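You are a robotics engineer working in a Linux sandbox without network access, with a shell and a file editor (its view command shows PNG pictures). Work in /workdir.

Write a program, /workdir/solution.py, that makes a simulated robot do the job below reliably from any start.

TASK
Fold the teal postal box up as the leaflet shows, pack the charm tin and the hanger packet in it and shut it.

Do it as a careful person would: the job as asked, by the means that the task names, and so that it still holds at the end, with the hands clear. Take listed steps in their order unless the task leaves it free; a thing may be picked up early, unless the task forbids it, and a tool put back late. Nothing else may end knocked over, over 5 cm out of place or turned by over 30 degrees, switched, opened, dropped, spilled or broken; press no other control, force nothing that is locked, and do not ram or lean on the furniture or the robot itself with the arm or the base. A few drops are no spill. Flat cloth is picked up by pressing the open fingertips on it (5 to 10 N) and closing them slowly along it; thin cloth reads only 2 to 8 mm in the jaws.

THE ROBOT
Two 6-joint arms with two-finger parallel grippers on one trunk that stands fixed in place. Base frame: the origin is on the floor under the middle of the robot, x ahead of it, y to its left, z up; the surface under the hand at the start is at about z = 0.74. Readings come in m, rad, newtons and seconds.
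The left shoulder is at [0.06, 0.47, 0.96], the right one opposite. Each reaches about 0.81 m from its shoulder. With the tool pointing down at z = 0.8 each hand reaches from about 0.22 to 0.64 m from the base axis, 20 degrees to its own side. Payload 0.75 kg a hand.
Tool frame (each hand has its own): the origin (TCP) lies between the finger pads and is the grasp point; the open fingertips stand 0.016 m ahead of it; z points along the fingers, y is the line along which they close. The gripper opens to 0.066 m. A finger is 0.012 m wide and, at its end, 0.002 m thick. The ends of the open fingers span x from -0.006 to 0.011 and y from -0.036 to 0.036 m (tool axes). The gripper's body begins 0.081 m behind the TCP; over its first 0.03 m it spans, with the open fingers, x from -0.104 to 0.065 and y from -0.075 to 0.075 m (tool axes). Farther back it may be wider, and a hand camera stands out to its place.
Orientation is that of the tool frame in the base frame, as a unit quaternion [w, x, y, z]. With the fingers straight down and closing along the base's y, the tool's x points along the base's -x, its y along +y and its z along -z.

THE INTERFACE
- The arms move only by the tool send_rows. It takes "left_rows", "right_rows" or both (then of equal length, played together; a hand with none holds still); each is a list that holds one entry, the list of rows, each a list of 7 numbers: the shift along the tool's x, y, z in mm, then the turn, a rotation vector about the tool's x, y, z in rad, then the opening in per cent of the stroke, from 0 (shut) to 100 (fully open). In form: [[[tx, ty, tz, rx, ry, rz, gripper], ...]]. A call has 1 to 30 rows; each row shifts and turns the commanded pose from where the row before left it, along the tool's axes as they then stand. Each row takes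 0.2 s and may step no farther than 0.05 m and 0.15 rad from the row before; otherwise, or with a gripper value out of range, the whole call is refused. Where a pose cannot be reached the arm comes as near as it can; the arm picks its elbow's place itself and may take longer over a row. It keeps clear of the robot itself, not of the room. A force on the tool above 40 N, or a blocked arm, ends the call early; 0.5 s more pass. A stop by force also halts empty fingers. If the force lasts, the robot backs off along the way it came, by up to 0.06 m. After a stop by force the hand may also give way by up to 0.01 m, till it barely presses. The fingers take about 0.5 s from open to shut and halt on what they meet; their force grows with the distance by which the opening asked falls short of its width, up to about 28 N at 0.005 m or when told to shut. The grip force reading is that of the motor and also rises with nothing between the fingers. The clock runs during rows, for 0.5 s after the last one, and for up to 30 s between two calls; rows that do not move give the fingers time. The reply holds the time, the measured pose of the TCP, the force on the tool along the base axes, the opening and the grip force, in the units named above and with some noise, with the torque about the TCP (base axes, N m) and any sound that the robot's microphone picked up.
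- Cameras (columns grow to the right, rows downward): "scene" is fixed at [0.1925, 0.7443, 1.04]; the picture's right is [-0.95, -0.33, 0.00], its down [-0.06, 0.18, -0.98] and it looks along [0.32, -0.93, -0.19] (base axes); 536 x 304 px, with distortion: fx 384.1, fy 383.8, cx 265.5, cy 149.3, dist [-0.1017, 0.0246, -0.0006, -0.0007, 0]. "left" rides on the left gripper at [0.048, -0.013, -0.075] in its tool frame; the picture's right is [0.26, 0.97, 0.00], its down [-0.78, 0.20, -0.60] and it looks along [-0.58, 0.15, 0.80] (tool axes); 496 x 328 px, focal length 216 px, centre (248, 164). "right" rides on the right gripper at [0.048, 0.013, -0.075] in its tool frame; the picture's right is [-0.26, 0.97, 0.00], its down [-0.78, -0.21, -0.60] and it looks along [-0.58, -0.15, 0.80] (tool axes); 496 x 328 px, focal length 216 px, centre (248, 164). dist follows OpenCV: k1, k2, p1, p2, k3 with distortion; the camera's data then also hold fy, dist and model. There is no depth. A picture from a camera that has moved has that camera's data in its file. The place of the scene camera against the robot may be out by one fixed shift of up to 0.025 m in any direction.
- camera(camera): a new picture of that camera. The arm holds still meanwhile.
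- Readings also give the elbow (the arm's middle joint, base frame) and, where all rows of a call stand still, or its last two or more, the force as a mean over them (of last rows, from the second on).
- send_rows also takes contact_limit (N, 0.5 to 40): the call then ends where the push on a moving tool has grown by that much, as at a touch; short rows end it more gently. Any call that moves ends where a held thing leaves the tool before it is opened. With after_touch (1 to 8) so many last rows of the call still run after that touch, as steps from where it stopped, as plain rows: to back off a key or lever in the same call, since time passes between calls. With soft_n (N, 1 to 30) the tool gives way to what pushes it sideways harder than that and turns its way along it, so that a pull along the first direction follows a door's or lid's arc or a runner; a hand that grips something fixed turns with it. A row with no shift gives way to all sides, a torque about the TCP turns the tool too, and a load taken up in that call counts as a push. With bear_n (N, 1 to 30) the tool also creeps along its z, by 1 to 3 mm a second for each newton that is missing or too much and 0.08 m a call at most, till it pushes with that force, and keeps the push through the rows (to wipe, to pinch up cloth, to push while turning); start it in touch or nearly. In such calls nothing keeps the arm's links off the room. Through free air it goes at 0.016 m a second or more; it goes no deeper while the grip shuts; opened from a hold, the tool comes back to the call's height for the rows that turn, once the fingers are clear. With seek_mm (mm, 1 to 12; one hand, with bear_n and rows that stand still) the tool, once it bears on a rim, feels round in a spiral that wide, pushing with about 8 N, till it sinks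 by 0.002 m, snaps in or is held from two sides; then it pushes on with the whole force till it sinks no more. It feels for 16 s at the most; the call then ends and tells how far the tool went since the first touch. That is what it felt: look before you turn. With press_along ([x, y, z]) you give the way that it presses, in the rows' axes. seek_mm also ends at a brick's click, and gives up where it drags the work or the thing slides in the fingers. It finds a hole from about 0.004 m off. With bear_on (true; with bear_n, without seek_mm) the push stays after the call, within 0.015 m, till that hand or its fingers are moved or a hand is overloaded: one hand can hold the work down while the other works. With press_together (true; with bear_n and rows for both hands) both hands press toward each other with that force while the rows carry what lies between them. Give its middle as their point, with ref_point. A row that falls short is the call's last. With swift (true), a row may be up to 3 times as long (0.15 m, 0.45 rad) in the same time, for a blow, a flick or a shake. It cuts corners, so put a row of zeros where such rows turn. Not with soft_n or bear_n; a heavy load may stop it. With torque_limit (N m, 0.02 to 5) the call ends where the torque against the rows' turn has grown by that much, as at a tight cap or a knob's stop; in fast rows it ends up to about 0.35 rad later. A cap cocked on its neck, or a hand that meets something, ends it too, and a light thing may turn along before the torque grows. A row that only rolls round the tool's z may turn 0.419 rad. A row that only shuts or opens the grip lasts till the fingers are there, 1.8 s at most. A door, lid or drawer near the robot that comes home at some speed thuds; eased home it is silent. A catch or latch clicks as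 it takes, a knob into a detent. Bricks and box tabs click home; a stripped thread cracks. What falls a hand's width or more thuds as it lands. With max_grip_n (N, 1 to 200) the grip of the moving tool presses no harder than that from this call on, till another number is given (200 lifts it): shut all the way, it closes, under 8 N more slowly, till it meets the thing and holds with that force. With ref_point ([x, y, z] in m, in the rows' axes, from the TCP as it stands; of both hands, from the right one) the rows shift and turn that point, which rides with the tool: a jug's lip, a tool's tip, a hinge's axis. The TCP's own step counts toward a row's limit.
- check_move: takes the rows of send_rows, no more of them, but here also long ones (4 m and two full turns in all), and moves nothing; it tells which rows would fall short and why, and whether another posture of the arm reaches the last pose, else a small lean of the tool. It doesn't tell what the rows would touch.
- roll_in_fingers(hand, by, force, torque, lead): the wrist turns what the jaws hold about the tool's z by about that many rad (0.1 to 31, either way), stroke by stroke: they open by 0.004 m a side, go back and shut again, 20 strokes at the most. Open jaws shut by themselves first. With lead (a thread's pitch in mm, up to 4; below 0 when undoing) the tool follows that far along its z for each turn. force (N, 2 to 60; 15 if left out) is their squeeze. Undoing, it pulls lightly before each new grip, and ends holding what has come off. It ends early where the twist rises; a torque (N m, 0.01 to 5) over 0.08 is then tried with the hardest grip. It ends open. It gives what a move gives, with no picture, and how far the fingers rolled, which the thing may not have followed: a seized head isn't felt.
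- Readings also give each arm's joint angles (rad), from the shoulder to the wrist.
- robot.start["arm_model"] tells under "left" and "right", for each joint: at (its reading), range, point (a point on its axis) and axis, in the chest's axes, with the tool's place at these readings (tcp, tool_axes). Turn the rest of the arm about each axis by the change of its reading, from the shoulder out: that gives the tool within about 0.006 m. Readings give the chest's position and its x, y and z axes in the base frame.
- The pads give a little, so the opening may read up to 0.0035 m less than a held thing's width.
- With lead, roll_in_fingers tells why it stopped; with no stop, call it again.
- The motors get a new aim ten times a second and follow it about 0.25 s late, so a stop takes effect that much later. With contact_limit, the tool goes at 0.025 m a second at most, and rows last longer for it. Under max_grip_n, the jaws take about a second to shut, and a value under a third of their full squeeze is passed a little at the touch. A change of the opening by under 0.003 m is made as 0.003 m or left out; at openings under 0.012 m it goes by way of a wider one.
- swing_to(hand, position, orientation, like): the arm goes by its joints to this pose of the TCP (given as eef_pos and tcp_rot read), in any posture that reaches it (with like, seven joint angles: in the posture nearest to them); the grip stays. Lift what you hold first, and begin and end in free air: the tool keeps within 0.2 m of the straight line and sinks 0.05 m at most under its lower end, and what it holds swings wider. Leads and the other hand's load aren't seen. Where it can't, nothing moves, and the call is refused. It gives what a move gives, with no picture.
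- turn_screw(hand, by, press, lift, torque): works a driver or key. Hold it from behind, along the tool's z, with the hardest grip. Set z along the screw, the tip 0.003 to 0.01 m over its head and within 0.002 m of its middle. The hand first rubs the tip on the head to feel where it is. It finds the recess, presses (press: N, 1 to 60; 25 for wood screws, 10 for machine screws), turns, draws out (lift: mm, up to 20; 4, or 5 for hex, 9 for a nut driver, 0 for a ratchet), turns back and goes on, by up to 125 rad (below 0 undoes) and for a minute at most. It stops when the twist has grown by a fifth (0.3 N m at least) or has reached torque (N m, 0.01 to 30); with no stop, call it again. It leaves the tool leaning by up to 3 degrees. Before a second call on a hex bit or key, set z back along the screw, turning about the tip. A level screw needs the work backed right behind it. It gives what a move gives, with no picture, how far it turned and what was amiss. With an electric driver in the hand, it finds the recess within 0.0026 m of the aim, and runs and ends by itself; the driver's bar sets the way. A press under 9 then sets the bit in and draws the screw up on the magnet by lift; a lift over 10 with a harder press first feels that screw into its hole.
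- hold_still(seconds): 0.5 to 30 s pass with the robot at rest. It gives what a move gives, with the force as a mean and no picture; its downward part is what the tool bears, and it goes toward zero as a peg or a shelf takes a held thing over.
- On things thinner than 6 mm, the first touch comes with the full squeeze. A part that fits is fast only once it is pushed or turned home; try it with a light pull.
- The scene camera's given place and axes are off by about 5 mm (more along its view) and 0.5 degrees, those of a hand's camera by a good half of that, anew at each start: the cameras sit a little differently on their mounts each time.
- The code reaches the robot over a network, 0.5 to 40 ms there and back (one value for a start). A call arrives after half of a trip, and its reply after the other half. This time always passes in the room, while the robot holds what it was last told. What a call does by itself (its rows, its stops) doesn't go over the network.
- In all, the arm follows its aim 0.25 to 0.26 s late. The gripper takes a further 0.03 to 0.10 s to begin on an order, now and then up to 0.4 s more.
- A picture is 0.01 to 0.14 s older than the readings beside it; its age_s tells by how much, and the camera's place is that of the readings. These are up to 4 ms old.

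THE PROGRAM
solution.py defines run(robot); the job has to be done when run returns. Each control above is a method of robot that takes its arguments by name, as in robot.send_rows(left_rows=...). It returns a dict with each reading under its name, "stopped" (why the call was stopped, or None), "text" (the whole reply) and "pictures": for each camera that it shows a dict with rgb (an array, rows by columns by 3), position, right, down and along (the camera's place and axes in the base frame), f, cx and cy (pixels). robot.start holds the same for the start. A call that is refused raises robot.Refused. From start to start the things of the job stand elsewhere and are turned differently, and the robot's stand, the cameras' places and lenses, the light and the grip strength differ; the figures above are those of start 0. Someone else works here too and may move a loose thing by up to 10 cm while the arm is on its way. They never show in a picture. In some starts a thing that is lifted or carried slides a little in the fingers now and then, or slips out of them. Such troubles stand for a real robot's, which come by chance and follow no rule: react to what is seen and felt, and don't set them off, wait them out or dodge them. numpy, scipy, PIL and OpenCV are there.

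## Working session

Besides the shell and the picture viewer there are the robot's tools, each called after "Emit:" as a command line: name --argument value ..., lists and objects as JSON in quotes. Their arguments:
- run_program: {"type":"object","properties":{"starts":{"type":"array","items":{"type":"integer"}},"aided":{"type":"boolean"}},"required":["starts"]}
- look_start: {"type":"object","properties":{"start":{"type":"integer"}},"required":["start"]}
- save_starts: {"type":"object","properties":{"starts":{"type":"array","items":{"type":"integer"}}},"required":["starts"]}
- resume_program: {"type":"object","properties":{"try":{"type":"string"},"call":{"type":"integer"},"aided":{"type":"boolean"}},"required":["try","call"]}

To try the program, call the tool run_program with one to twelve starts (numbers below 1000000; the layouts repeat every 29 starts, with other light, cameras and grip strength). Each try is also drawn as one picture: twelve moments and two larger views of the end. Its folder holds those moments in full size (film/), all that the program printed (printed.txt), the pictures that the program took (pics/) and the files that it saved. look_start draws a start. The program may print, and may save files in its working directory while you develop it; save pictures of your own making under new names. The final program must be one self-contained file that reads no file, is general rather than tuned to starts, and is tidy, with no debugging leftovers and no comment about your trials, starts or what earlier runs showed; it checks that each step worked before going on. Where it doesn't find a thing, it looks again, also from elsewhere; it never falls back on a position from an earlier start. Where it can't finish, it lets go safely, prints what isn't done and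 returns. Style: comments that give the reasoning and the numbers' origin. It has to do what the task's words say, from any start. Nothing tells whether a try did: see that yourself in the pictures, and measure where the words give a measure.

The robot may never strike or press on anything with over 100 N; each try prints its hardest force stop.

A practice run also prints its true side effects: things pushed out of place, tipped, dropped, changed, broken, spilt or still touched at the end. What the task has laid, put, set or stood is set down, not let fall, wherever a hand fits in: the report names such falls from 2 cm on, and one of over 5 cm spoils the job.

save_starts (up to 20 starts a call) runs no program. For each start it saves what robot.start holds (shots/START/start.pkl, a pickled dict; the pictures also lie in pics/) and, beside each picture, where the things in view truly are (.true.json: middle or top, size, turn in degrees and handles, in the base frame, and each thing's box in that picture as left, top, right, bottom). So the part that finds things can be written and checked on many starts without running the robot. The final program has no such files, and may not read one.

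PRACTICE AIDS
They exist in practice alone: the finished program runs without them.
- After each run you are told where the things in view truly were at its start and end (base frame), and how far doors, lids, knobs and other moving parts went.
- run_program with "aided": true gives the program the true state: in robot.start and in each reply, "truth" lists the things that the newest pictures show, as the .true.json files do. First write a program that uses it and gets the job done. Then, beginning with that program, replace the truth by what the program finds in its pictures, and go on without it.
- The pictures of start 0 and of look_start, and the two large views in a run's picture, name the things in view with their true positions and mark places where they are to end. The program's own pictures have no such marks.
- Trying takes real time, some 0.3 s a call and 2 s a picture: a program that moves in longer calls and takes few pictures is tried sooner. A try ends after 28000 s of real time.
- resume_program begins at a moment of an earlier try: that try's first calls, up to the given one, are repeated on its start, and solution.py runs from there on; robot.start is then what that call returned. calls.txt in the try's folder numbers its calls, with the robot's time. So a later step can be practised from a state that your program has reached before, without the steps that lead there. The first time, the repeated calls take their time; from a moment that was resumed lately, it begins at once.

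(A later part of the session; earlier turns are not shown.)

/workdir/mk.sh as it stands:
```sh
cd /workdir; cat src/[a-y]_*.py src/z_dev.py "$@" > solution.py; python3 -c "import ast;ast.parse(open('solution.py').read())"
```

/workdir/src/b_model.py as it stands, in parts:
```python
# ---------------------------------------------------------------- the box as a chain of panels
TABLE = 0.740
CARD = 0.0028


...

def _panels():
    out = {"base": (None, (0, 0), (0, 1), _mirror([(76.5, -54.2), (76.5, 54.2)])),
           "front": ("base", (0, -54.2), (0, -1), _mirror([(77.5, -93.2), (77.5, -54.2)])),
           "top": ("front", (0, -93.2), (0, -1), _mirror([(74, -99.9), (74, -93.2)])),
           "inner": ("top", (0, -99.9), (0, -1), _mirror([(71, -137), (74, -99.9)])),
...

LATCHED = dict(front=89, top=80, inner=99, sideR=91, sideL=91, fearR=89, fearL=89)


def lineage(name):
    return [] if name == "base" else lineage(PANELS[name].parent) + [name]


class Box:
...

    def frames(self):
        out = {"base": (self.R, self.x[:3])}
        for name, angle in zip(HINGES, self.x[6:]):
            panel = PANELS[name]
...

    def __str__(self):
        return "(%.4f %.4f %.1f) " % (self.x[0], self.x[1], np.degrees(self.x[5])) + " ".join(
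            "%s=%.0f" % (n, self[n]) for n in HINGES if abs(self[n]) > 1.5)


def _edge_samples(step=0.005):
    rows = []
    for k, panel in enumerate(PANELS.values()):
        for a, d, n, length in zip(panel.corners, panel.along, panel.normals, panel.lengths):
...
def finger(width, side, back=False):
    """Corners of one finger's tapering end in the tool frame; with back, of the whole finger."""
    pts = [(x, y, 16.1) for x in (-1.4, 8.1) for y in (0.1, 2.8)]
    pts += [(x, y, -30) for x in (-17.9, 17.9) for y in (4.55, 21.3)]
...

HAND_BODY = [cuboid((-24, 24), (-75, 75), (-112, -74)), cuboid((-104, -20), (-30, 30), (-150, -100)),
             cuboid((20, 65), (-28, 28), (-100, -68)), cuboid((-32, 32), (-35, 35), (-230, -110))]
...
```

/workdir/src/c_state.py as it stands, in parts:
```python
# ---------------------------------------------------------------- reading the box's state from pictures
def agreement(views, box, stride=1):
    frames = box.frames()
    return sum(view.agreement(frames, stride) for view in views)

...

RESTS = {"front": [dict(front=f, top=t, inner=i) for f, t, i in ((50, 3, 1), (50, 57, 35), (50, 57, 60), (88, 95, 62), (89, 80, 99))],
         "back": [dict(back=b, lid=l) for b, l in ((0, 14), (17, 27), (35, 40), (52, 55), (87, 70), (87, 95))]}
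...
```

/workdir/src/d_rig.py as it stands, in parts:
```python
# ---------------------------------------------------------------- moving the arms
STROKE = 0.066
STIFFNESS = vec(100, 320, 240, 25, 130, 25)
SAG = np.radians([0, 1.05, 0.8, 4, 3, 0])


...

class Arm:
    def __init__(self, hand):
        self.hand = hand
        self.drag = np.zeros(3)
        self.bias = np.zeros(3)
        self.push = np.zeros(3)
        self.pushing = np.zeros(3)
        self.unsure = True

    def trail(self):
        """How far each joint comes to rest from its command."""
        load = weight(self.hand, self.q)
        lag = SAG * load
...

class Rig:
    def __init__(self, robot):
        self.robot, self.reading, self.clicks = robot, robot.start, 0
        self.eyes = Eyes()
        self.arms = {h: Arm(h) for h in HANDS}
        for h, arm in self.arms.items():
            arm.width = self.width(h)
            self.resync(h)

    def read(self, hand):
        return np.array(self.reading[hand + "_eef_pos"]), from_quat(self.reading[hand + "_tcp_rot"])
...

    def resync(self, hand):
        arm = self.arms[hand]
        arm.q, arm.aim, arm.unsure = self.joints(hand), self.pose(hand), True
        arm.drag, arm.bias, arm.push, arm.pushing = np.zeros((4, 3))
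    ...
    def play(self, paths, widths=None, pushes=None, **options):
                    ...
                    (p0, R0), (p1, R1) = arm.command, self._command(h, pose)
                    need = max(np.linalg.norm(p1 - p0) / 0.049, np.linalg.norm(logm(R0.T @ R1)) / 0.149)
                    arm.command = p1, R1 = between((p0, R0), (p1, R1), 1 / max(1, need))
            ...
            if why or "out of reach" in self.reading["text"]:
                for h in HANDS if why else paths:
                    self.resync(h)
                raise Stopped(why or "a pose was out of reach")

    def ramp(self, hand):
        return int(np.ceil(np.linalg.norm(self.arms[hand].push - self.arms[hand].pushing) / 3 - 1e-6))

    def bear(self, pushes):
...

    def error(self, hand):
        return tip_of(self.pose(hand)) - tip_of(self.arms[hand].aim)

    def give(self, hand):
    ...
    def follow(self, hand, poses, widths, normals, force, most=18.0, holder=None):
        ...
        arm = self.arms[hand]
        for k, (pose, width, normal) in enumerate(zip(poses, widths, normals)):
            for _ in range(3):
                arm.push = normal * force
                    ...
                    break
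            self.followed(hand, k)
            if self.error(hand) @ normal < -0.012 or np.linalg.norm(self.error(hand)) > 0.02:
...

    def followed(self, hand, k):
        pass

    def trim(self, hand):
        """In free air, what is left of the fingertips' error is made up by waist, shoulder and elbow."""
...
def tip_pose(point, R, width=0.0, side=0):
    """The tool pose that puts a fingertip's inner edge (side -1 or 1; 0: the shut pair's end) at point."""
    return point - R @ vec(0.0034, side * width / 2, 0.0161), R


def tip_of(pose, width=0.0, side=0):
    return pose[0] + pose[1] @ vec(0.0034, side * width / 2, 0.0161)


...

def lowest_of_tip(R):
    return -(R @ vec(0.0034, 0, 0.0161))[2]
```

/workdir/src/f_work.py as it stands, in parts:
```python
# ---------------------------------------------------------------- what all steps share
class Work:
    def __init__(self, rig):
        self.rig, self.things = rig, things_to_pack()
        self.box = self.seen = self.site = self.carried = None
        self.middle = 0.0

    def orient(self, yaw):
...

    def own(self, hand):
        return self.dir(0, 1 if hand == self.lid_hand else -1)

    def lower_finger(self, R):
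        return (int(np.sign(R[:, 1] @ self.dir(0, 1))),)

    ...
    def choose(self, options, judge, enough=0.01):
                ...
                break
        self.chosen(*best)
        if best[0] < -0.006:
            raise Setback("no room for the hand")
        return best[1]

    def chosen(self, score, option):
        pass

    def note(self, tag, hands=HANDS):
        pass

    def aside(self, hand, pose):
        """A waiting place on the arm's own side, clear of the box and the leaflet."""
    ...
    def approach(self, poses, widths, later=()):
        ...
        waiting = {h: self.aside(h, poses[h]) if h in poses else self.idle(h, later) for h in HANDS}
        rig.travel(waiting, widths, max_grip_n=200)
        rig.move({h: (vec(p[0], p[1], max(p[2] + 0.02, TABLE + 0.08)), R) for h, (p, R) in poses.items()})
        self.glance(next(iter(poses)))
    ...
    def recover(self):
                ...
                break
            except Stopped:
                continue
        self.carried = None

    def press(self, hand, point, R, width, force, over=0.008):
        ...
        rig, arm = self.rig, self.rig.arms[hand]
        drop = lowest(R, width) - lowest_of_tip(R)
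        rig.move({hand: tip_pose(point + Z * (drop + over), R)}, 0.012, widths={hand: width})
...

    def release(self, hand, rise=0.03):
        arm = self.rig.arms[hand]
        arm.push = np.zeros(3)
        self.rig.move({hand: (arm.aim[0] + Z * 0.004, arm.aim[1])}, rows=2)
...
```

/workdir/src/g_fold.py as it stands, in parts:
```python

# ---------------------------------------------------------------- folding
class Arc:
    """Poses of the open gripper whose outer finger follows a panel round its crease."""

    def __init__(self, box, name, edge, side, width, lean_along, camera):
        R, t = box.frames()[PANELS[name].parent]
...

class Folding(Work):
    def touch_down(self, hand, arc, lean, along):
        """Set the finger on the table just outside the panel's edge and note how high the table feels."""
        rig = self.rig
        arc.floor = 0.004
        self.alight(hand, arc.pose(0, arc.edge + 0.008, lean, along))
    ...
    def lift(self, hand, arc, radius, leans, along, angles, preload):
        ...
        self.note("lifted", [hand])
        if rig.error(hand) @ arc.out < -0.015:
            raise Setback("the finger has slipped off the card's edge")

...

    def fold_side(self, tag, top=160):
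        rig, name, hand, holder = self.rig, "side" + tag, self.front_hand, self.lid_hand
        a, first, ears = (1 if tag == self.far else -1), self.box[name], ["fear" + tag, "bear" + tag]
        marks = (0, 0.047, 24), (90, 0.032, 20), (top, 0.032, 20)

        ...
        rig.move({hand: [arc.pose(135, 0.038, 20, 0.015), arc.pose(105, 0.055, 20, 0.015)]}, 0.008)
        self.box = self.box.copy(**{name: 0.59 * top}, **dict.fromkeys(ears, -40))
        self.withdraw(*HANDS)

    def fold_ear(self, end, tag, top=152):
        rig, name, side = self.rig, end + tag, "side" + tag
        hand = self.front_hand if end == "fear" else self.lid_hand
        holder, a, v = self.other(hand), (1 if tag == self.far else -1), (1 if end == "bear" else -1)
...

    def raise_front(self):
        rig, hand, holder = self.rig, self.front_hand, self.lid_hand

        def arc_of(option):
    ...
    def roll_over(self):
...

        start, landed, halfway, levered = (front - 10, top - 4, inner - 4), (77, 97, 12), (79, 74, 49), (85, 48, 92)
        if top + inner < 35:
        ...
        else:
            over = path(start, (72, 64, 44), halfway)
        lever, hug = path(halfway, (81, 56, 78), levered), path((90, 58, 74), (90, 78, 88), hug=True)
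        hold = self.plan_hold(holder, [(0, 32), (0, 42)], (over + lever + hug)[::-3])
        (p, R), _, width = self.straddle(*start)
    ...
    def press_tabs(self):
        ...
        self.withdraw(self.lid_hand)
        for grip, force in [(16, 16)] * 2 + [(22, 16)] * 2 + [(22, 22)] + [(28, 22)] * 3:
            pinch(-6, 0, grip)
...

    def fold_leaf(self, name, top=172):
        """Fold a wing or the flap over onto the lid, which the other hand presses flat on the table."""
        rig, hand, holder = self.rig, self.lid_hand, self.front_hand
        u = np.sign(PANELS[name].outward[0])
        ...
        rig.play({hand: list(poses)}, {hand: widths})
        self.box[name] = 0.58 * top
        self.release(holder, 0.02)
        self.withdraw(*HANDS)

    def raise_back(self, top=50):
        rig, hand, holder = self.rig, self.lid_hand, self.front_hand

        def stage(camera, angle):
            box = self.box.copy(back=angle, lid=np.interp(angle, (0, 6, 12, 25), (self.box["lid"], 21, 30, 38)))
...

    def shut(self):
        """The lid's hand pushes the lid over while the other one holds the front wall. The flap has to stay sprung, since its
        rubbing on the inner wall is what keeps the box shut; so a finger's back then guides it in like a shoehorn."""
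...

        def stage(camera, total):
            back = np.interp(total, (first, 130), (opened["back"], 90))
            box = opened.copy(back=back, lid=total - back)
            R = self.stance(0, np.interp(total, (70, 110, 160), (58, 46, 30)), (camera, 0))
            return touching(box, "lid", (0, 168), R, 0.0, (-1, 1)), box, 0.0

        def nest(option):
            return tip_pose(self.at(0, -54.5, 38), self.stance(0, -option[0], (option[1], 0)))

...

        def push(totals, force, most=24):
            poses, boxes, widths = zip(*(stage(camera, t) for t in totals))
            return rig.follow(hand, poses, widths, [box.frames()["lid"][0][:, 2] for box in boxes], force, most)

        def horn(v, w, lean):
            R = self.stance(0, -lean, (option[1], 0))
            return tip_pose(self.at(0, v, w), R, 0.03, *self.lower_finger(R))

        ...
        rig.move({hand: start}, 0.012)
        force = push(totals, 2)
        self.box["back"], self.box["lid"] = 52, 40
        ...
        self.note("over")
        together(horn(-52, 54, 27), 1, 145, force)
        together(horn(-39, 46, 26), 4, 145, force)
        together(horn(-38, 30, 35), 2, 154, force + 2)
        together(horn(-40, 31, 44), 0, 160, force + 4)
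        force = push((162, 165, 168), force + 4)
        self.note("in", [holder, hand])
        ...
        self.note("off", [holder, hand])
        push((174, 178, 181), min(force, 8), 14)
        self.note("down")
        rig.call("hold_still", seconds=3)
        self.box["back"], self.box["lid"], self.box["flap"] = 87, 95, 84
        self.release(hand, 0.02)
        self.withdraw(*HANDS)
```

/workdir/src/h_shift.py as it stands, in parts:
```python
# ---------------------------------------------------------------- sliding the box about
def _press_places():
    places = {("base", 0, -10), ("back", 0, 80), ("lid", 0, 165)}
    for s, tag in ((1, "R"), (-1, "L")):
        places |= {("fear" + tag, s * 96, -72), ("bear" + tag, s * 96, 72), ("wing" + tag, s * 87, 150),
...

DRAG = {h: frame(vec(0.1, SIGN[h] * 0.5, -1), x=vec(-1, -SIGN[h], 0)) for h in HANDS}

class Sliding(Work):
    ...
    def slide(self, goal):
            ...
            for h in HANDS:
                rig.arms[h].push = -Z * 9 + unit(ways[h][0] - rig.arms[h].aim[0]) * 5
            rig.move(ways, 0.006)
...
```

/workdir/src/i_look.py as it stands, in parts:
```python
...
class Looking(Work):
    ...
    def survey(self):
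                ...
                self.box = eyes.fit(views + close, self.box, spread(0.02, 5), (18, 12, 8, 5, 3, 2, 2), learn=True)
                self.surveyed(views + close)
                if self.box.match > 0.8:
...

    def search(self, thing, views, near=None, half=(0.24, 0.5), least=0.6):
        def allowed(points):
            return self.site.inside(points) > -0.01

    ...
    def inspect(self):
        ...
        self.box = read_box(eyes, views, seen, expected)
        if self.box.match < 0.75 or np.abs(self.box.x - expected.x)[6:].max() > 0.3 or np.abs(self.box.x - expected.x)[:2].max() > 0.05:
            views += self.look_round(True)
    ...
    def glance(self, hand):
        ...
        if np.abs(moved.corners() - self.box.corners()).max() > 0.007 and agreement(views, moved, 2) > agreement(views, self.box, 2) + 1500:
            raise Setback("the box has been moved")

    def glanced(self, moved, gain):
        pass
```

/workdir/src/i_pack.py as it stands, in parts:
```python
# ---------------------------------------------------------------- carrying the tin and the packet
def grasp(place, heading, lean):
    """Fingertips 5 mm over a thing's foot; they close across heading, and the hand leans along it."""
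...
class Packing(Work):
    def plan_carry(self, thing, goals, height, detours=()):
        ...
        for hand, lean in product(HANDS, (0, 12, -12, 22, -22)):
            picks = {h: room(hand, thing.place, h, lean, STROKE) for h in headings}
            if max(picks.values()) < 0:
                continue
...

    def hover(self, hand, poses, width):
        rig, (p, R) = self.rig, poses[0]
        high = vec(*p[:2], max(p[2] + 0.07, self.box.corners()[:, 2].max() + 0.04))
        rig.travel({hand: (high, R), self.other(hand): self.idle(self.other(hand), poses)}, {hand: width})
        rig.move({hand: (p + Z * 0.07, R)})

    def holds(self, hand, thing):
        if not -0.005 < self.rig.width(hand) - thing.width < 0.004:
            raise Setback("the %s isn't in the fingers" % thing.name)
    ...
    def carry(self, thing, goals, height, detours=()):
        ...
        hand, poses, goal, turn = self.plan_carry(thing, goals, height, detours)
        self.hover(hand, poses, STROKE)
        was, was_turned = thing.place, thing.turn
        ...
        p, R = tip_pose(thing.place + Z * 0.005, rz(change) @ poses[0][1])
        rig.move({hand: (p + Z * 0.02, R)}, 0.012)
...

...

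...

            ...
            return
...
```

```bash
cd /workdir; ls shots | tr '\n' ' '; python3 - <<'E'
import pickle,glob,sys,json
sys.path.insert(0,'/workdir')
from solution import *
rows=[];sh=[];zs=[];fs=[]
for d in sorted(glob.glob('shots/*/start.pkl'),key=lambda s:int(s.split('/')[1])):
    s=pickle.load(open(d,'rb'))
    for h in HANDS:
        p,R=np.array(s[h+'_eef_pos']),from_quat(s[h+'_tcp_rot']);pic=s['pictures'][h]
        t0,R0=nominal_mount(h)
        A=np.column_stack([pic['right'],pic['down'],pic['along']])
        rows.append(np.r_[((np.array(pic['position'])-p)@R-t0)*1e3,np.degrees(logm(R.T@A@R0.T))])
        q=np.delete(s[h+'_joint angles'],2); sh.append((fk(h,q)[0]-p)*1e3); fs.append((pic['f'],*pic['rgb'].shape[:2]))
    zs.append(s['chest position'])
rows=np.array(rows);print(len(rows),'mount',rows.std(0),np.abs(rows).max(0));print('fk',np.abs(sh).max(0));print(np.ptp(zs,axis=0),np.min(fs,0),np.max(fs,0))
E
grep -h "charm tin #\|hanger packet #" runs/101_start{1,6,20}/log.txt | cut -c1-70 | awk '{split($3,a,"#"); if (a[2]+0>630) print}' | head -40
```

```text
0 1 10 11 12 13 14 15 16 17 18 19 2 20 21 22 23 24 25 26 27 28 3 4 5 6 7 8 9 58 mount [0.7 0.7 0.5 0.1 0.1 0.1] [2.2 1.7 0.8 0.2 0.2 0.1]
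fk [0.6 0.6 0.8]
[0. 0. 0.] [216.2 328.  496. ] [216.2 328.  496. ]
  charm tin #715 0.77 [246.  349.5] 0 err [-0.   1.5] 166 z0.748
  charm tin #732 0.96 [343.7 -59.2] 0 err [1.7 0.8] 106 z0.751
  hanger packet #740 0.76 [570.  -88.5] 0 err [1.  1.5] 0 z0.748
  charm tin #755 0.07 [361.7 -69.7] 0 err [19.7 -9.7] 106 z0.751
  hanger packet #755 0.79 [407.2 -64.6] 0 err [1.2 1.4] 0 z0.751
  charm tin #773 0.95 [343.5 -58.5] 0 err [1.5 1.5] 106 z0.751
  charm tin #635 0.96 [359.4  71.3] 0 err [ 5.4 -2.7] 32 z0.751
  hanger packet #640 0.82 [ 331.5 -365.5] 0 err [4.5 4.5] 0 z0.748
  hanger packet #643 0.66 [ 330.  -371.5] 0 err [ 3.  -1.5] 0 z0.748
  charm tin #659 0.07 [375.7  90. ] 0 err [21.7 16. ] 32 z0.751
  hanger packet #659 0.74 [421.2  71.9] 30 err [ 4.2 -1.1] 30 z0.751
  charm tin #677 0.93 [360.  72.] 0 err [ 6. -2.] 32 z0.751
  charm tin #731 0.72 [303.  301.5] 0 err [ 5.  -2.5] 103 z0.748
  charm tin #745 0.93 [364.9  70.3] 0 err [-0.1 -3.7] 103 z0.751
  hanger packet #753 0.70 [ 241.5 -271.5] 0 err [ 1.5 -0.5] 1 z0.748
  charm tin #768 0.06 [392.   54.3] 0 err [ 27.  -19.7] 103 z0.751
  hanger packet #768 0.73 [425.5  66.1] 30 err [ 0.5 -3.9] 30 z0.751
  charm tin #786 0.89 [366.  72.] 0 err [ 1. -2.] 103 z0.751
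```

```bash
cd /workdir; cp -r src tmp/src_101; python3 - <<'E'
import sys; sys.path.insert(0,'tmp')
from ed import edit
edit('src/a_base.py',
("from functools import lru_cache\n",'''"""Fold the teal postal box up, pack the charm tin and the hanger packet in it and shut it.

The box is modelled as a chain of rigid panels and fitted to the pictures. The flat blank's known outline also serves to
calibrate the arms and the cameras. One arm works at the lid's end, the other at the front; the box is slid to wherever both
reach what the next fold needs. After every step the box is looked at, and a step that hasn't worked is done again.

Card springs back: a crease keeps about 0.59 of the greatest angle it was bent to. So sides, ears and wings are bent to some
155 degrees to stand at 90. The back wall can't be overbent against the sides and stands only with the lid tucked in, so the
lid's wings and flap are creased first, while the table backs the lid.

Lengths are in m and angles of the box in degrees; places on the box, given to at(), on() and touching(), are in mm.
"""
from functools import lru_cache
'''),
("""SHOULDER = {"left": np.array([0.06, 0.47, 0.96]), "right": np.array([0.06, -0.47, 0.96])}
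UPPER, FORE, HAND = 0.3058, 0.300, 0.1997
DOWN = np.diag([-1.0, 1.0, -1.0])

""","""DOWN = np.diag([-1.0, 1.0, -1.0])  # the tool's axes with the fingers straight down, closing along y


# ---------------------------------------------------------------- geometry"""),
("""def frame(z, x=None, y=None):
""",'''def frame(z, x=None, y=None):
    """The axes that have this z, and x or y as near to the given direction as can be."""
'''),
("""def rx(a):
    c, s = np.cos(a), np.sin(a)
    return np.array([[1, 0, 0], [0, c, -s], [0, s, c]])


SIGN = {"left": -1.0, "right": 1.0}
KNEE = 0.196


def fk(hand, q, full=False):
""",'''# ---------------------------------------------------------------- the arms' links
# All from the robot's arm_model. The third of its seven joint readings is always zero and is left out.
SHOULDER = {"left": vec(0.06, 0.47, 0.96), "right": vec(0.06, -0.47, 0.96)}
UPPER, FORE, HAND = 0.3058, 0.300, 0.1997
KNEE = 0.196  # rad by which the elbow stands ahead of the upper arm's axis
SIGN = {"left": -1.0, "right": 1.0}  # the left arm is the right one's mirror image


def fk(hand, q, full=False):
    """The tool's pose at these joint angles; with full, also each joint's axis and a point on it."""
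'''),
("""def ik(hand, p, R, flip=False):
""",'''def ik(hand, p, R, flip=False):
    """Joint angles with the elbow up, and the wrist's distance from the shoulder; flip bends the wrist the other way."""
'''))
edit('src/b_model.py',
("""TABLE = 0.740
CARD = 0.0028
""","""TABLE = 0.740  # the task gives the surface's height
CARD = 0.0028  # the card's thickness
"""),
("""def _panels():
""",'''def _panels():
    """Parent, a point of the crease, direction away from it and outline of each panel, in mm as measured on the flat
    blank: u runs along the front wall, v toward the lid, both from the floor's middle. fear, bear: front and back ear."""
'''),
("""LATCHED = dict(""","""# With the tabs in their slots the tray's creases can stand only so.
LATCHED = dict("""),
("""def lineage(name):
""",'''def lineage(name):
    """The creases between the floor and this panel."""
'''),
("""    def frames(self):
""",'''    def frames(self):
        """For each panel, the turn and shift that take it from the flat blank to where it is."""
'''),
("""
    def __str__(self):
        return "(%.4f %.4f %.1f) " % (self.x[0], self.x[1], np.degrees(self.x[5])) + " ".join(
            "%s=%.0f" % (n, self[n]) for n in HINGES if abs(self[n]) > 1.5)
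""",""),
("""def _edge_samples(step=0.005):
""",'''def _edge_samples(step=0.005):
    """Points along all edges. The inner wall's end is drawn straight, but its two tabs jut 2 mm beyond that line."""
'''),
('''    """Corners of one finger's tapering end in the tool frame; with back, of the whole finger."""
''','''    """Corners of one finger's tapering end in the tool frame; with back, of the whole finger. The figures, in mm,
    follow the finger's outline in the hand's camera."""
'''),
("""HAND_BODY = [""","""# Rail, motor, camera and wrist, in the tool frame, from the task's figures for the gripper's body.
HAND_BODY = ["""))
edit('src/c_see.py',
("""        self.teal = (""","""        # Lack of red as a share of the light: about 0.3 on the box in light and shade, under 0 on wood and cut card.
        self.teal = ("""),
("""        self.slip, self.grids = np.zeros(6), {}
""","""        self.slip, self.grids = np.zeros(6), {}  # slip: this picture's own small error of the camera's pose
"""),
("""            vote = np.clip(""","""            # Where it is too dark to tell a colour, a pixel doesn't count against the box.
            vote = np.clip("""),
("""def nominal_mount(hand):
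""",'''def nominal_mount(hand):
    """The hand camera's place and axes in the tool frame, as the task gives them."""
'''),
("""    ARM = {"left": 0, "right": 12}
""","""    ARM = {"left": 0, "right": 12}  # x holds six joint offsets and six numbers of the mount per arm, then the scene camera's
"""),
("""        arm = np.r_[np.radians([2,""","""        # Prior sigmas, after the errors that the task states: some degrees at the wrist, some mm at the cameras.
        arm = np.r_[np.radians([2,"""),
('''"""Joint offsets and camera mounts of this start, and the fit of the box model to pictures."""''',
 '''"""Joint offsets and camera mounts, and the fit of the box model to pictures."""'''),
('''        """Fit box (and, with learn, the calibration) to the views; spread: the prior's sigmas for box.x."""
''','''        """Fit box (and, with learn, the calibration) to the views; spread: the prior's sigmas for box.x. Edges are sought
        within fewer px each round. match is the share of the visible edges that the pictures bear out."""
'''),
("""        cov = np.linalg.inv(H)
        box.sigma = np.sqrt(np.diag(cov)[:nb])
""",""),
("""        self.camera = camera
        self.rgb =""","""        self.camera = camera
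        self.rgb ="""))
edit('src/c_state.py',
("""def agreement(views, box, stride=1):
""",'''def agreement(views, box, stride=1):
    """About how many teal pixels the box covers, less the others that it covers."""
'''),
("""RESTS = {""","""# The states that the front and the back chain of panels spring back to at the stages of their folding.
RESTS = {"""))
edit('src/c_table.py',
("""THING_HEIGHT = 0.017
""","""THING_HEIGHT = 0.017  # of the tin (50 mm across) and of the packet (53 by 36 mm) alike
"""),
("""        layers.append(np.dstack([np.dstack([xx""","""        # An edge's direction as a doubled angle, so that it counts the same whichever side is the brighter.
        layers.append(np.dstack([np.dstack([xx"""),
("""        self.edges = max(([line(""","""        # The three edges stand square to each other; the leaflet stands at the far side and is paler than the wood.
        self.edges = max(([line("""),
("""    def gap_to_leaflet(self, points):
""",'''    def gap_to_leaflet(self, points):
        """The leaflet leans back by 19 degrees and its top is 0.265 m over the table."""
'''))
edit('src/d_rig.py',
("""STROKE = 0.066
STIFFNESS = vec(100, 320, 240, 25, 130, 25)
SAG = np.radians([0, 1.05, 0.8, 4, 3, 0])
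""","""# The force readings are drowned in the joints' friction. So forces are set through the joints' springs instead, by
# commanding a pose beyond the true one, and contact is told from where the fingertips come to rest.
STROKE = 0.066
STIFFNESS = vec(100, 320, 240, 25, 130, 25)  # N m per rad at each joint, as measured by pressing on the table
SAG = np.radians([0, 1.05, 0.8, 4, 3, 0])  # how far each joint droops per unit of weight(), as measured in free air
"""),
("""class Arm:
    def __init__(self, hand):
        self.hand = hand
        self.drag = np.zeros(3)
        self.bias = np.zeros(3)
        self.push = np.zeros(3)
        self.pushing = np.zeros(3)
        self.unsure = True
""",'''class Arm:
    """What the program keeps track of for one arm."""

    def __init__(self, hand, width):
        self.hand, self.width = hand, width
        self.q = self.aim = self.command = None  # joint angles and true pose aimed at, and the pose asked of the robot
        self.drag = np.zeros(3)  # which way friction holds back waist, shoulder and elbow, -1 to 1
        self.bias = np.zeros(3)  # what else they are found to trail by
        self.push = np.zeros(3)  # the force wanted at the fingertips
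        self.pushing = np.zeros(3)  # the force commanded so far; it follows push by 3 N a row
        self.unsure = True  # whether command may differ from the robot's own
'''),
("""class Rig:
    def __init__(self, robot):
        self.robot, self.reading, self.clicks = robot, robot.start, 0
        self.eyes = Eyes()
        self.arms = {h: Arm(h) for h in HANDS}
        for h, arm in self.arms.items():
            arm.width = self.width(h)
            self.resync(h)
""",'''class Rig:
    """The robot, moved in true poses (position, axes) and with forces."""

    def __init__(self, robot):
        self.robot, self.reading, self.clicks = robot, robot.start, 0
        self.eyes = Eyes()
        self.arms = {h: Arm(h, self.width(h)) for h in HANDS}
        for h in HANDS:
            self.resync(h)
'''),
("""    def resync(self, hand):
""",'''    def resync(self, hand):
        """Start afresh from where the arm is."""
'''),
("""                    need = max(""","""                    # A row may step 0.05 m and 0.15 rad; what is beyond that is made up in the next one.
                    need = max("""),
("""                for h in HANDS if why else paths:
""","""                # A stop resets the commands of both arms, also of one that only holds.
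                for h in HANDS if why else paths:
"""),
("""    def ramp(self, hand):
""",'''    def ramp(self, hand):
        """How many rows the force needs to reach what is wanted."""
'''),
("""    def error(self, hand):
""",'''    def error(self, hand):
        """How far the fingertips are from their aim."""
'''),
("""    def followed(self, hand, k):
        pass

""",""),
("""        for k, (pose, width, normal) in enumerate(zip(poses, widths, normals)):
""","""        for pose, width, normal in zip(poses, widths, normals):
"""),
("self.followed(hand, k)","self.followed(hand)"),
("""        each pose the push along the panel's normal is changed by what makes up the finger's lag.\"\"\"""",
 """        each pose the push along the panel's normal is changed by what makes up the finger's lag. Returns that push.\"\"\""""),
("""def tip_of(pose, width=0.0, side=0):
    return pose[0] + pose[1] @ vec(0.0034, side * width / 2, 0.0161)
""","""def tip_of(pose):
    return pose[0] + pose[1] @ TIP
"""),
("""    return point - R @ vec(0.0034, side * width / 2, 0.0161), R
""","""    return point - R @ (TIP + Y * side * width / 2), R
"""),
("""def lowest_of_tip(R):
    return -(R @ vec(0.0034, 0, 0.0161))[2]
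""",""),
("""STROKE = 0.066
""","""STROKE = 0.066
TIP = vec(0.0034, 0, 0.0161)  # the middle of the fingers' ends in the tool frame
"""))
s=open('src/d_rig.py').read().rstrip()+'\n'; open('src/d_rig.py','w').write(s)
edit('src/e_room.py',
("""LIMITS = np.array""","""# The joints' ranges from arm_model, less a margin; the wrist's bend is also kept off its singular straight posture.
LIMITS = np.array"""),
("""STAND = 0.165, 0.835
""","""STAND = 0.165, 0.835  # the robot keeps its hands out of what lies nearer than this x and lower than this z
"""))
edit('src/f_work.py',
("""class Work:
""",'''class Work:
    """Places on the box are given as (a, v, w) in mm: away from the robot, toward the lid, and over the table."""

'''),
("""    def own(self, hand):
""",'''    def own(self, hand):
        """The direction along the box toward this arm's side."""
'''),
("""    def lower_finger(self, R):
        return (int(""",'''    def rear_finger(self, R):
        """Which of the two fingers is the one toward the lid's end."""
        return (int('''),
("""        self.chosen(*best)
        if best[0] < -0.006:
""","""        self.chosen(*best)
        if best[0] < -0.006:  # by then the margins in clearance() are used up
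"""),
("""    def chosen(self, score, option):
        pass

    def note(self, tag, hands=HANDS):
        pass

""",""),
("lowest(R, width) - lowest_of_tip(R)","lowest(R, width) + (R @ TIP)[2]"),
("""        rig.travel(waiting, widths, max_grip_n=200)
""","""        rig.travel(waiting, widths, max_grip_n=200)  # 200 lifts the limit that an earlier grip has set
"""),
("""    def release(self, hand, rise=0.03):
""",'''    def release(self, hand, rise=0.03):
        """Take the force off first, so that the hand doesn't flick the box as it leaves."""
'''))
E
sed -i 's/lower_finger/rear_finger/g' src/*.py; grep -n "tip_of([^)]*,\|rx(\|\.sigma\|lowest_of_tip" src/*.py
```

```text
src/d_rig.py:219:        off = np.linalg.solve(np.cross(axes[:3], tip_of((p, R)) - points[:3]).T, self.error(hand))
src/g_fold.py:183:        tip = tip_of(touching(box, "inner", (0, -129 if hug else -131), R, 0.0, (side,)))
```

```bash
cd /workdir; python3 - <<'E'
import sys; sys.path.insert(0,'tmp')
from ed import edit
edit('src/g_fold.py',
("""class Folding(Work):
    def touch_down(""",'''class Folding(Work):
    """The creases take some 5 to 10 N at a wall's rim. The other hand holds the box down with about 20 N meanwhile, and each
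    overbent crease is held for some seconds, since it takes its set only slowly."""

    def touch_down('''),
("""        if rig.error(hand) @ arc.out < -0.015:
""","""        if rig.error(hand) @ arc.out < -0.015:  # with nothing to press on, the soft arm swings in by about 20 mm
"""),
("""    def fold_side(self, tag, top=160):
""",'''    def fold_side(self, tag, top=160):
        """Raise a side with the open gripper's outer finger and lay it over to top degrees. Its ears then meet the front
        and the back wall and give way outward. The far side is at the end of the arm's reach, so the hand leans more."""
'''),
("""    def fold_ear(self, end, tag, top=152):
""",'''    def fold_ear(self, end, tag, top=152):
        """Pinch an ear from above, swing it in to top degrees and back to 90. The pinch also sets its side upright."""
'''),
("""    def raise_front(self):
""",'''    def raise_front(self):
        """Raise front wall, wall top and inner wall as one, by their end, up to the ears. They spring back to 51 degrees."""
'''),
("""        start, landed, halfway, levered = (""","""        # Front wall, wall top and inner wall in degrees. From landed on, the inner wall slides over the rim of the ears.
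        start, landed, halfway, levered = ("""),
("""        else:
            over = path(start, (72, 64, 44), halfway)
""","""        else:  # already hooked by a go that didn't latch
            over = path(start, (72, 64, 44), halfway)
"""),
("""        for grip, force in [(16, 16)]""","""        # Grip and downward force in N, gently at first. Both walls and the ears between them are 9.5 mm thick.
        for grip, force in [(16, 16)]"""),
("""    def fold_leaf(self, name, top=172):
        \"\"\"Fold a wing or the flap over onto the lid, which the other hand presses flat on the table.\"\"\"
""",'''    def fold_leaf(self, name, top):
        """Fold a wing or the flap over to top degrees. One finger slips under it while the lid is still up; then the other
        hand presses the lid flat. The jaws close on the way, so that the upper finger keeps clear of that hand."""
'''),
("""        self.box[name] = 0.58 * top
""","""        self.box[name] = SET * top
"""),
("""{name: 0.59 * top}""","""{name: SET * top}"""),
("""# ---------------------------------------------------------------- folding
""","""# ---------------------------------------------------------------- folding
SET = 0.59  # the share of its greatest angle that a crease keeps


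"""),
("""    def raise_back(self, top=50):
""",'''    def raise_back(self, top=50):
        """Raise the back wall by the lid. From 50 degrees it springs back to 20, which leaves the tray open from above and
        the lid high enough for the hand that shuts it."""
'''),
("""        def stage(camera, total):
            back = np.interp(total, (first, 130), (opened["back"], 90))
            box = opened.copy(back=back, lid=total - back)
            R = self.stance(0, np.interp(total, (70, 110, 160), (58, 46, 30)), (camera, 0))
            return touching(box, "lid", (0, 168), R, 0.0, (-1, 1)), box, 0.0

        def nest(option):
""","""        def stage(camera, total):
            return self.on_lid(opened, camera, total)

        def nest(option):
            \"\"\"The jaws, 11 mm open, sit astride the front wall's top.\"\"\"
"""),
("""        def push(totals, force, most=24):
            poses, boxes, widths = zip(*(stage(camera, t) for t in totals))
            return rig.follow(hand, poses, widths, [box.frames()["lid"][0][:, 2] for box in boxes], force, most)

        def horn(v, w, lean):
""","""        def horn(v, w, lean):
            \"\"\"The inner finger's tip at (v, w); the outer finger is outside the front wall.\"\"\"
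"""),
("force = push(totals, 2)","force = self.push_lid(opened, camera, totals, 2)"),
("force = push((162, 165, 168), force + 4)","force = self.push_lid(opened, camera, (162, 165, 168), force + 4)"),
("""        together(horn(-52, 54, 27), 1, 145, force)
""","""        # The finger bends the flap in, dips behind the inner wall (v = -47, w = 40) and lies back to let the lid's edge by.
        together(horn(-52, 54, 27), 1, 145, force)
"""),
("""        push((174, 178, 181), min(force, 8), 14)
        self.note("down")
        rig.call("hold_still", seconds=3)
        self.box["back"], self.box["lid"], self.box["flap"] = 87, 95, 84
        self.release(hand, 0.02)
        self.withdraw(*HANDS)
""",'''        self.press_home(camera, (174, 178, 181))

    def press_home(self, camera, totals):
        """Press the lid level. 14 N is enough for the flap's rubbing and doesn't flatten one that stands on the wall."""
        rig, hand = self.rig, self.lid_hand
        self.push_lid(self.box.copy(back=90, lid=40), camera, totals, 6, 14)
        self.note("down")
        self.level = rig.error(hand)[2] < 0.005
        rig.call("hold_still", seconds=3)
        self.box["back"], self.box["lid"], self.box["flap"] = 87, 94, 84
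        self.release(hand, 0.02)
        self.withdraw(*HANDS)

    def press_lid(self):
        """Finish a lid whose flap is in, but not all the way."""
        hand, opened = self.lid_hand, self.box.copy(back=90, lid=40)
        totals = np.linspace(min(self.box["back"] + self.box["lid"], 175) - 8, 181, 7)
        camera = self.choose((-1, 1), lambda c: self.clearance(hand, [self.on_lid(opened, c, t) for t in totals[::2]], ("lid", "flap")))
        first = self.on_lid(opened, camera, totals[0])[0]
        self.approach({hand: first}, {hand: 0.0}, [first])
        self.alight(hand, first)
        self.press_home(camera, totals)
'''),
("""    def shut(self):
""",'''    def on_lid(self, opened, camera, total):
        """Pose, box and opening with the shut fingers on the lid, 75 mm from its crease, when back wall and lid are bent by
        total degrees together. The back wall's crease has the longer lever and gives way first."""
        back = np.interp(total, (min(opened["back"] + opened["lid"], 129), 130), (opened["back"], 90))
        box = opened.copy(back=back, lid=total - back)
        R = self.stance(0, np.interp(total, (70, 110, 160), (58, 46, 30)), (camera, 0))
        return touching(box, "lid", (0, 168), R, 0.0, (-1, 1)), box, 0.0

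    def push_lid(self, opened, camera, totals, force, most=24):
        poses, boxes, widths = zip(*(self.on_lid(opened, camera, total) for total in totals))
        return self.rig.follow(self.lid_hand, poses, widths, [box.frames()["lid"][0][:, 2] for box in boxes], force, most)

    def shut(self):
'''))
edit('src/f_work.py',
("""        self.box = self.seen = self.site = self.carried = None
        self.middle = 0.0
""","""        self.box = self.seen = None  # the box as it should now be, and as it was last seen
        self.site = self.carried = None
        self.middle = 0.0  # the y at which the box is worked on
        self.level = False  # whether a finger has felt the lid come down level
"""))
edit('src/h_shift.py',
("""def _press_places():
""",'''def _press_places():
    """Places for a fingertip, well inside the panels and spread over the whole blank."""
'''),
("""DRAG = {""","""# Each hand leans to its own side, so that the two can work 7 cm apart.
DRAG = {"""),
("""                rig.arms[h].push = -Z * 9""","""                # 9 N holds the card to the pad; 5 N is about what the table's friction then takes.
                rig.arms[h].push = -Z * 9"""))
edit('src/i_look.py',
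("""        self.surveyed(views + close)""","""        self.surveyed(views + close)"""),
("""    def search(self, thing, views, near=None, half=(0.24, 0.5), least=0.6):
""",'''    def search(self, thing, views, near=None, half=(0.24, 0.5), least=0.6):
        """Look for the thing on the whole table or near a place. A clear outline scores 0.7 to 0.95."""
'''),
("""        if self.box.match < 0.75 or""","""        # A right fit bears out three quarters of the edges or more. A poor fit or a surprise calls for more pictures.
        if self.box.match < 0.75 or"""),
("""            raise Setback("the box has been moved")

    def glanced(self, moved, gain):
        pass
""","""            raise Setback("the box has been moved")
"""))
edit('src/i_pack.py',
("""def grasp(place""","""# A carried thing's foot clears the tray's rim (40 mm) and is less than 5 cm over the table, should it slip.
CARRY_HEIGHT = 0.048


def grasp(place"""),
("""            picks = {h: room(hand, thing.place, h, lean, STROKE) for h in headings}
""","""            picks = {h: room(hand, thing.place, h, lean, self.reach_with(thing)) for h in headings}
"""),
("""    def hover(self, hand, poses, width):
        rig, (p, R) = self.rig, poses[0]
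""",'''    def reach_with(self, thing):
        """How wide the jaws open to take the thing; in the box there is less room for them."""
        return thing.width + 0.01 if self.packed(thing) and self.box.rolled() else STROKE

    def hover(self, hand, poses):
        rig, (p, R) = self.rig, poses[0]
'''),
("""poses)}, {hand: width})
        rig.move({hand: (p + Z * 0.07, R)})
""","""poses)}, {hand: STROKE})
        rig.move({hand: (p + Z * 0.07, R)})
"""),
("self.hover(hand, poses, STROKE)","self.hover(hand, poses)"),
("""        rig.move({hand: (p + Z * 0.02, R)}, 0.012)
""","""        rig.move({hand: (p + Z * 0.02, R)}, 0.012, widths={hand: self.reach_with(thing)})
"""),
("""        if not -0.005 < self.rig.width(hand)""","""        # The pads give, so the opening may read 3.5 mm short.
        if not -0.005 < self.rig.width(hand)"""),
("""        rig.grip(hand, 0.0, max_grip_n=8)
""","""        rig.grip(hand, 0.0, max_grip_n=8)  # both things are light, and a hard grip would dent them
"""),
("""        except Stopped:
            self.holds(hand, thing)
""","""        except Stopped:  # if the thing is still held, it is taken back rather than let fall
            self.holds(hand, thing)
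"""),
("""        \"\"\"How far the points lie inside the ground that the blank sweeps over and that the hands need.\"\"\"
""","""        \"\"\"How far the points lie inside the ground that the hands need (two rectangles, the narrower one behind the lid)
        or that the blank sweeps over (its outline, as a rectangle with the corners cut off).\"\"\"
"""),
("TABLE + 0.011, 0.051)))","TABLE + 0.011, CARRY_HEIGHT)))"),
("""    def packed(self, thing, box=None):
""",'''    def packed(self, thing, box=None):
        """Whether the thing lies on the floor, clear of where wings and flap come down."""
'''),
("""    def unpacked(self):
        \"\"\"What is still to be packed; a thing that is lost comes first, since it may lie where the other one is to go.\"\"\"
        return sorted((thing for thing in self.things if not self.packed(thing)), key=lambda thing: thing.place is not None)

    def pack(self, thing):
        \"\"\"Set the thing on the box's floor, in the half that the other one leaves free.\"\"\"
        if self.packed(thing):
            return
""",'''    def unpacked(self):
        """What is still to be packed. A thing that is lost, or has slipped into the box's middle, comes first, since it may
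        lie where the other one is to go."""
        if all(map(self.packed, self.things)):
            return []
        waiting = [thing for thing in self.things if not self.packed(thing) or abs(self.local(thing.place)[0]) < 24]
        return sorted(waiting, key=lambda thing: (thing.place is not None, not self.packed(thing)))

    def pack(self, thing):
        """Set the thing on the box's floor, in the half that the other one leaves free. From behind the box, it goes round
        the raised lid."""
        if thing not in self.unpacked():
            return
'''),
("self.carry(thing, goals, 0.051, detours)","self.carry(thing, goals, CARRY_HEIGHT, detours)"))
edit('src/j_job.py',
("""        \"\"\"Repeat step, looking at the box after each go, until done.\"\"\"
""","""        \"\"\"Repeat step, looking at the box after each go, until done. After the last go, enough will do.\"\"\"
"""),
("""    def clear(self, stages):
""",'''    def clear(self, stages):
        """Set tin and packet aside where they lie in the way of the hands, or of the box in these stages."""
'''),
("""    def fold(self, what, done, place, step, **options):
""",'''    def fold(self, what, done, place, step, **options):
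        """place: the arguments of bring() for this step."""
'''),
("""    def work(self):
""",'''    def work(self):
        """Each step's place is where the working arm has the most reach to spare and still keeps off the robot's stand."""
'''),
("""            self.fold("a wing", leaf_is("wing" + tag, 89), (x, -0.06, 0.012), lambda: self.fold_leaf("wing" + tag),
                      enough=leaf_is("wing" + tag, 85))
""","""            # A wing has to rest just past 90 degrees to pass inside its side.
            self.fold("a wing", leaf_is("wing" + tag, 91), (x, -0.06, 0.012), lambda: self.fold_leaf("wing" + tag, 163),
                      tries=5, enough=leaf_is("wing" + tag, 85))
"""),
("""        self.fold("the lid shut", lambda: self.box["back"] > 78 and self.box["back"] + self.box["lid"] > 172, (0.385, -0.06, 0.025), self.shut)
""",'''        self.achieve("shutting the lid", is_shut, shut_further, 5)

    def finish(self):
        """Both hands open and well over the box."""
        self.rig.travel({h: self.idle(h, [(self.box.at(0, 0, 0), DOWN)]) for h in HANDS}, dict.fromkeys(HANDS, STROKE))


def run(robot):
    job = Job(Rig(robot))
    try:
        job.survey()
        job.settle_on_a_place()
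        job.work()
        print("The box is folded, packed and shut.")
    except (Unfinished, Setback, robot.Refused) as trouble:
        print("Not done: %s. The steps after that are left undone too." % trouble)
        if job.site is not None:
            job.recover()
'''),
("""        self.fold("the lid", lambda""","""        def is_shut():
            # Only the tucked flap keeps the back wall up. A lid sunk between teal walls shows few edges and reads some
            # degrees short, so its last stretch is judged by what the finger has felt.
            return self.level and self.box["back"] > 78 and self.box["back"] + self.box["lid"] > 165

        def shut_further():
            self.level = False
            if self.box["back"] > 72:
                return self.press_lid()
            self.bring(0.385, -0.06, 0.025)
            self.shut()

        self.fold("the lid", lambda"""))
s=open('src/j_job.py').read()
i=s.index("\n    def finish(self):"); j=s.index("\n\ndef run(robot)")
open('src/j_job.py','w').write(s[:i]+s[j:])
edit('src/z_dev.py',
("""    def followed(self, hand, k):
""","""    def followed(self, hand):
        k = self.k = getattr(self, 'k', -1) + 1
"""),
("Arm(a.hand).__dict__","Arm(a.hand, 0).__dict__"),
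("class DevRig(Rig):","""Box.__str__ = lambda self: "(%.4f %.4f %.1f) " % (self.x[0], self.x[1], np.degrees(self.x[5])) + " ".join("%s=%.0f" % (n, self[n]) for n in HINGES if abs(self[n]) > 1.5)
class DevRig(Rig):"""))
E
cat > fin.sh <<'E'
# the final build: no dev overlay, no hooks
cd /workdir; cat src/[a-y]_*.py | grep -vE '^\s+self\.(note|chosen|followed|surveyed|searched|glanced)\(' > ${1:-solution.py}
E
sh fin.sh tmp/final.py; python3 -m pyflakes tmp/final.py; python3 -c "import ast;ast.parse(open('tmp/final.py').read())"; awk 'length>130' tmp/final.py | wc -l; wc tmp/final.py; sh mk.sh tmp/e.py; python3 -c "import solution"
python3 - <<'E'
import re
s=open('/workdir/tmp/final.py').read()
for n in sorted(set(re.findall(r'def (\w+)',s))|set(re.findall(r'^([A-Z_]+) =',s,re.M))):
    if len(re.findall(r'\b'+n+r'\b',s))<2: print('unused',n)
E
```

```text
17
  2341  15470 120579 tmp/final.py
unused __getitem__
unused __setitem__
unused run
python3.13: No module named pyflakes
```

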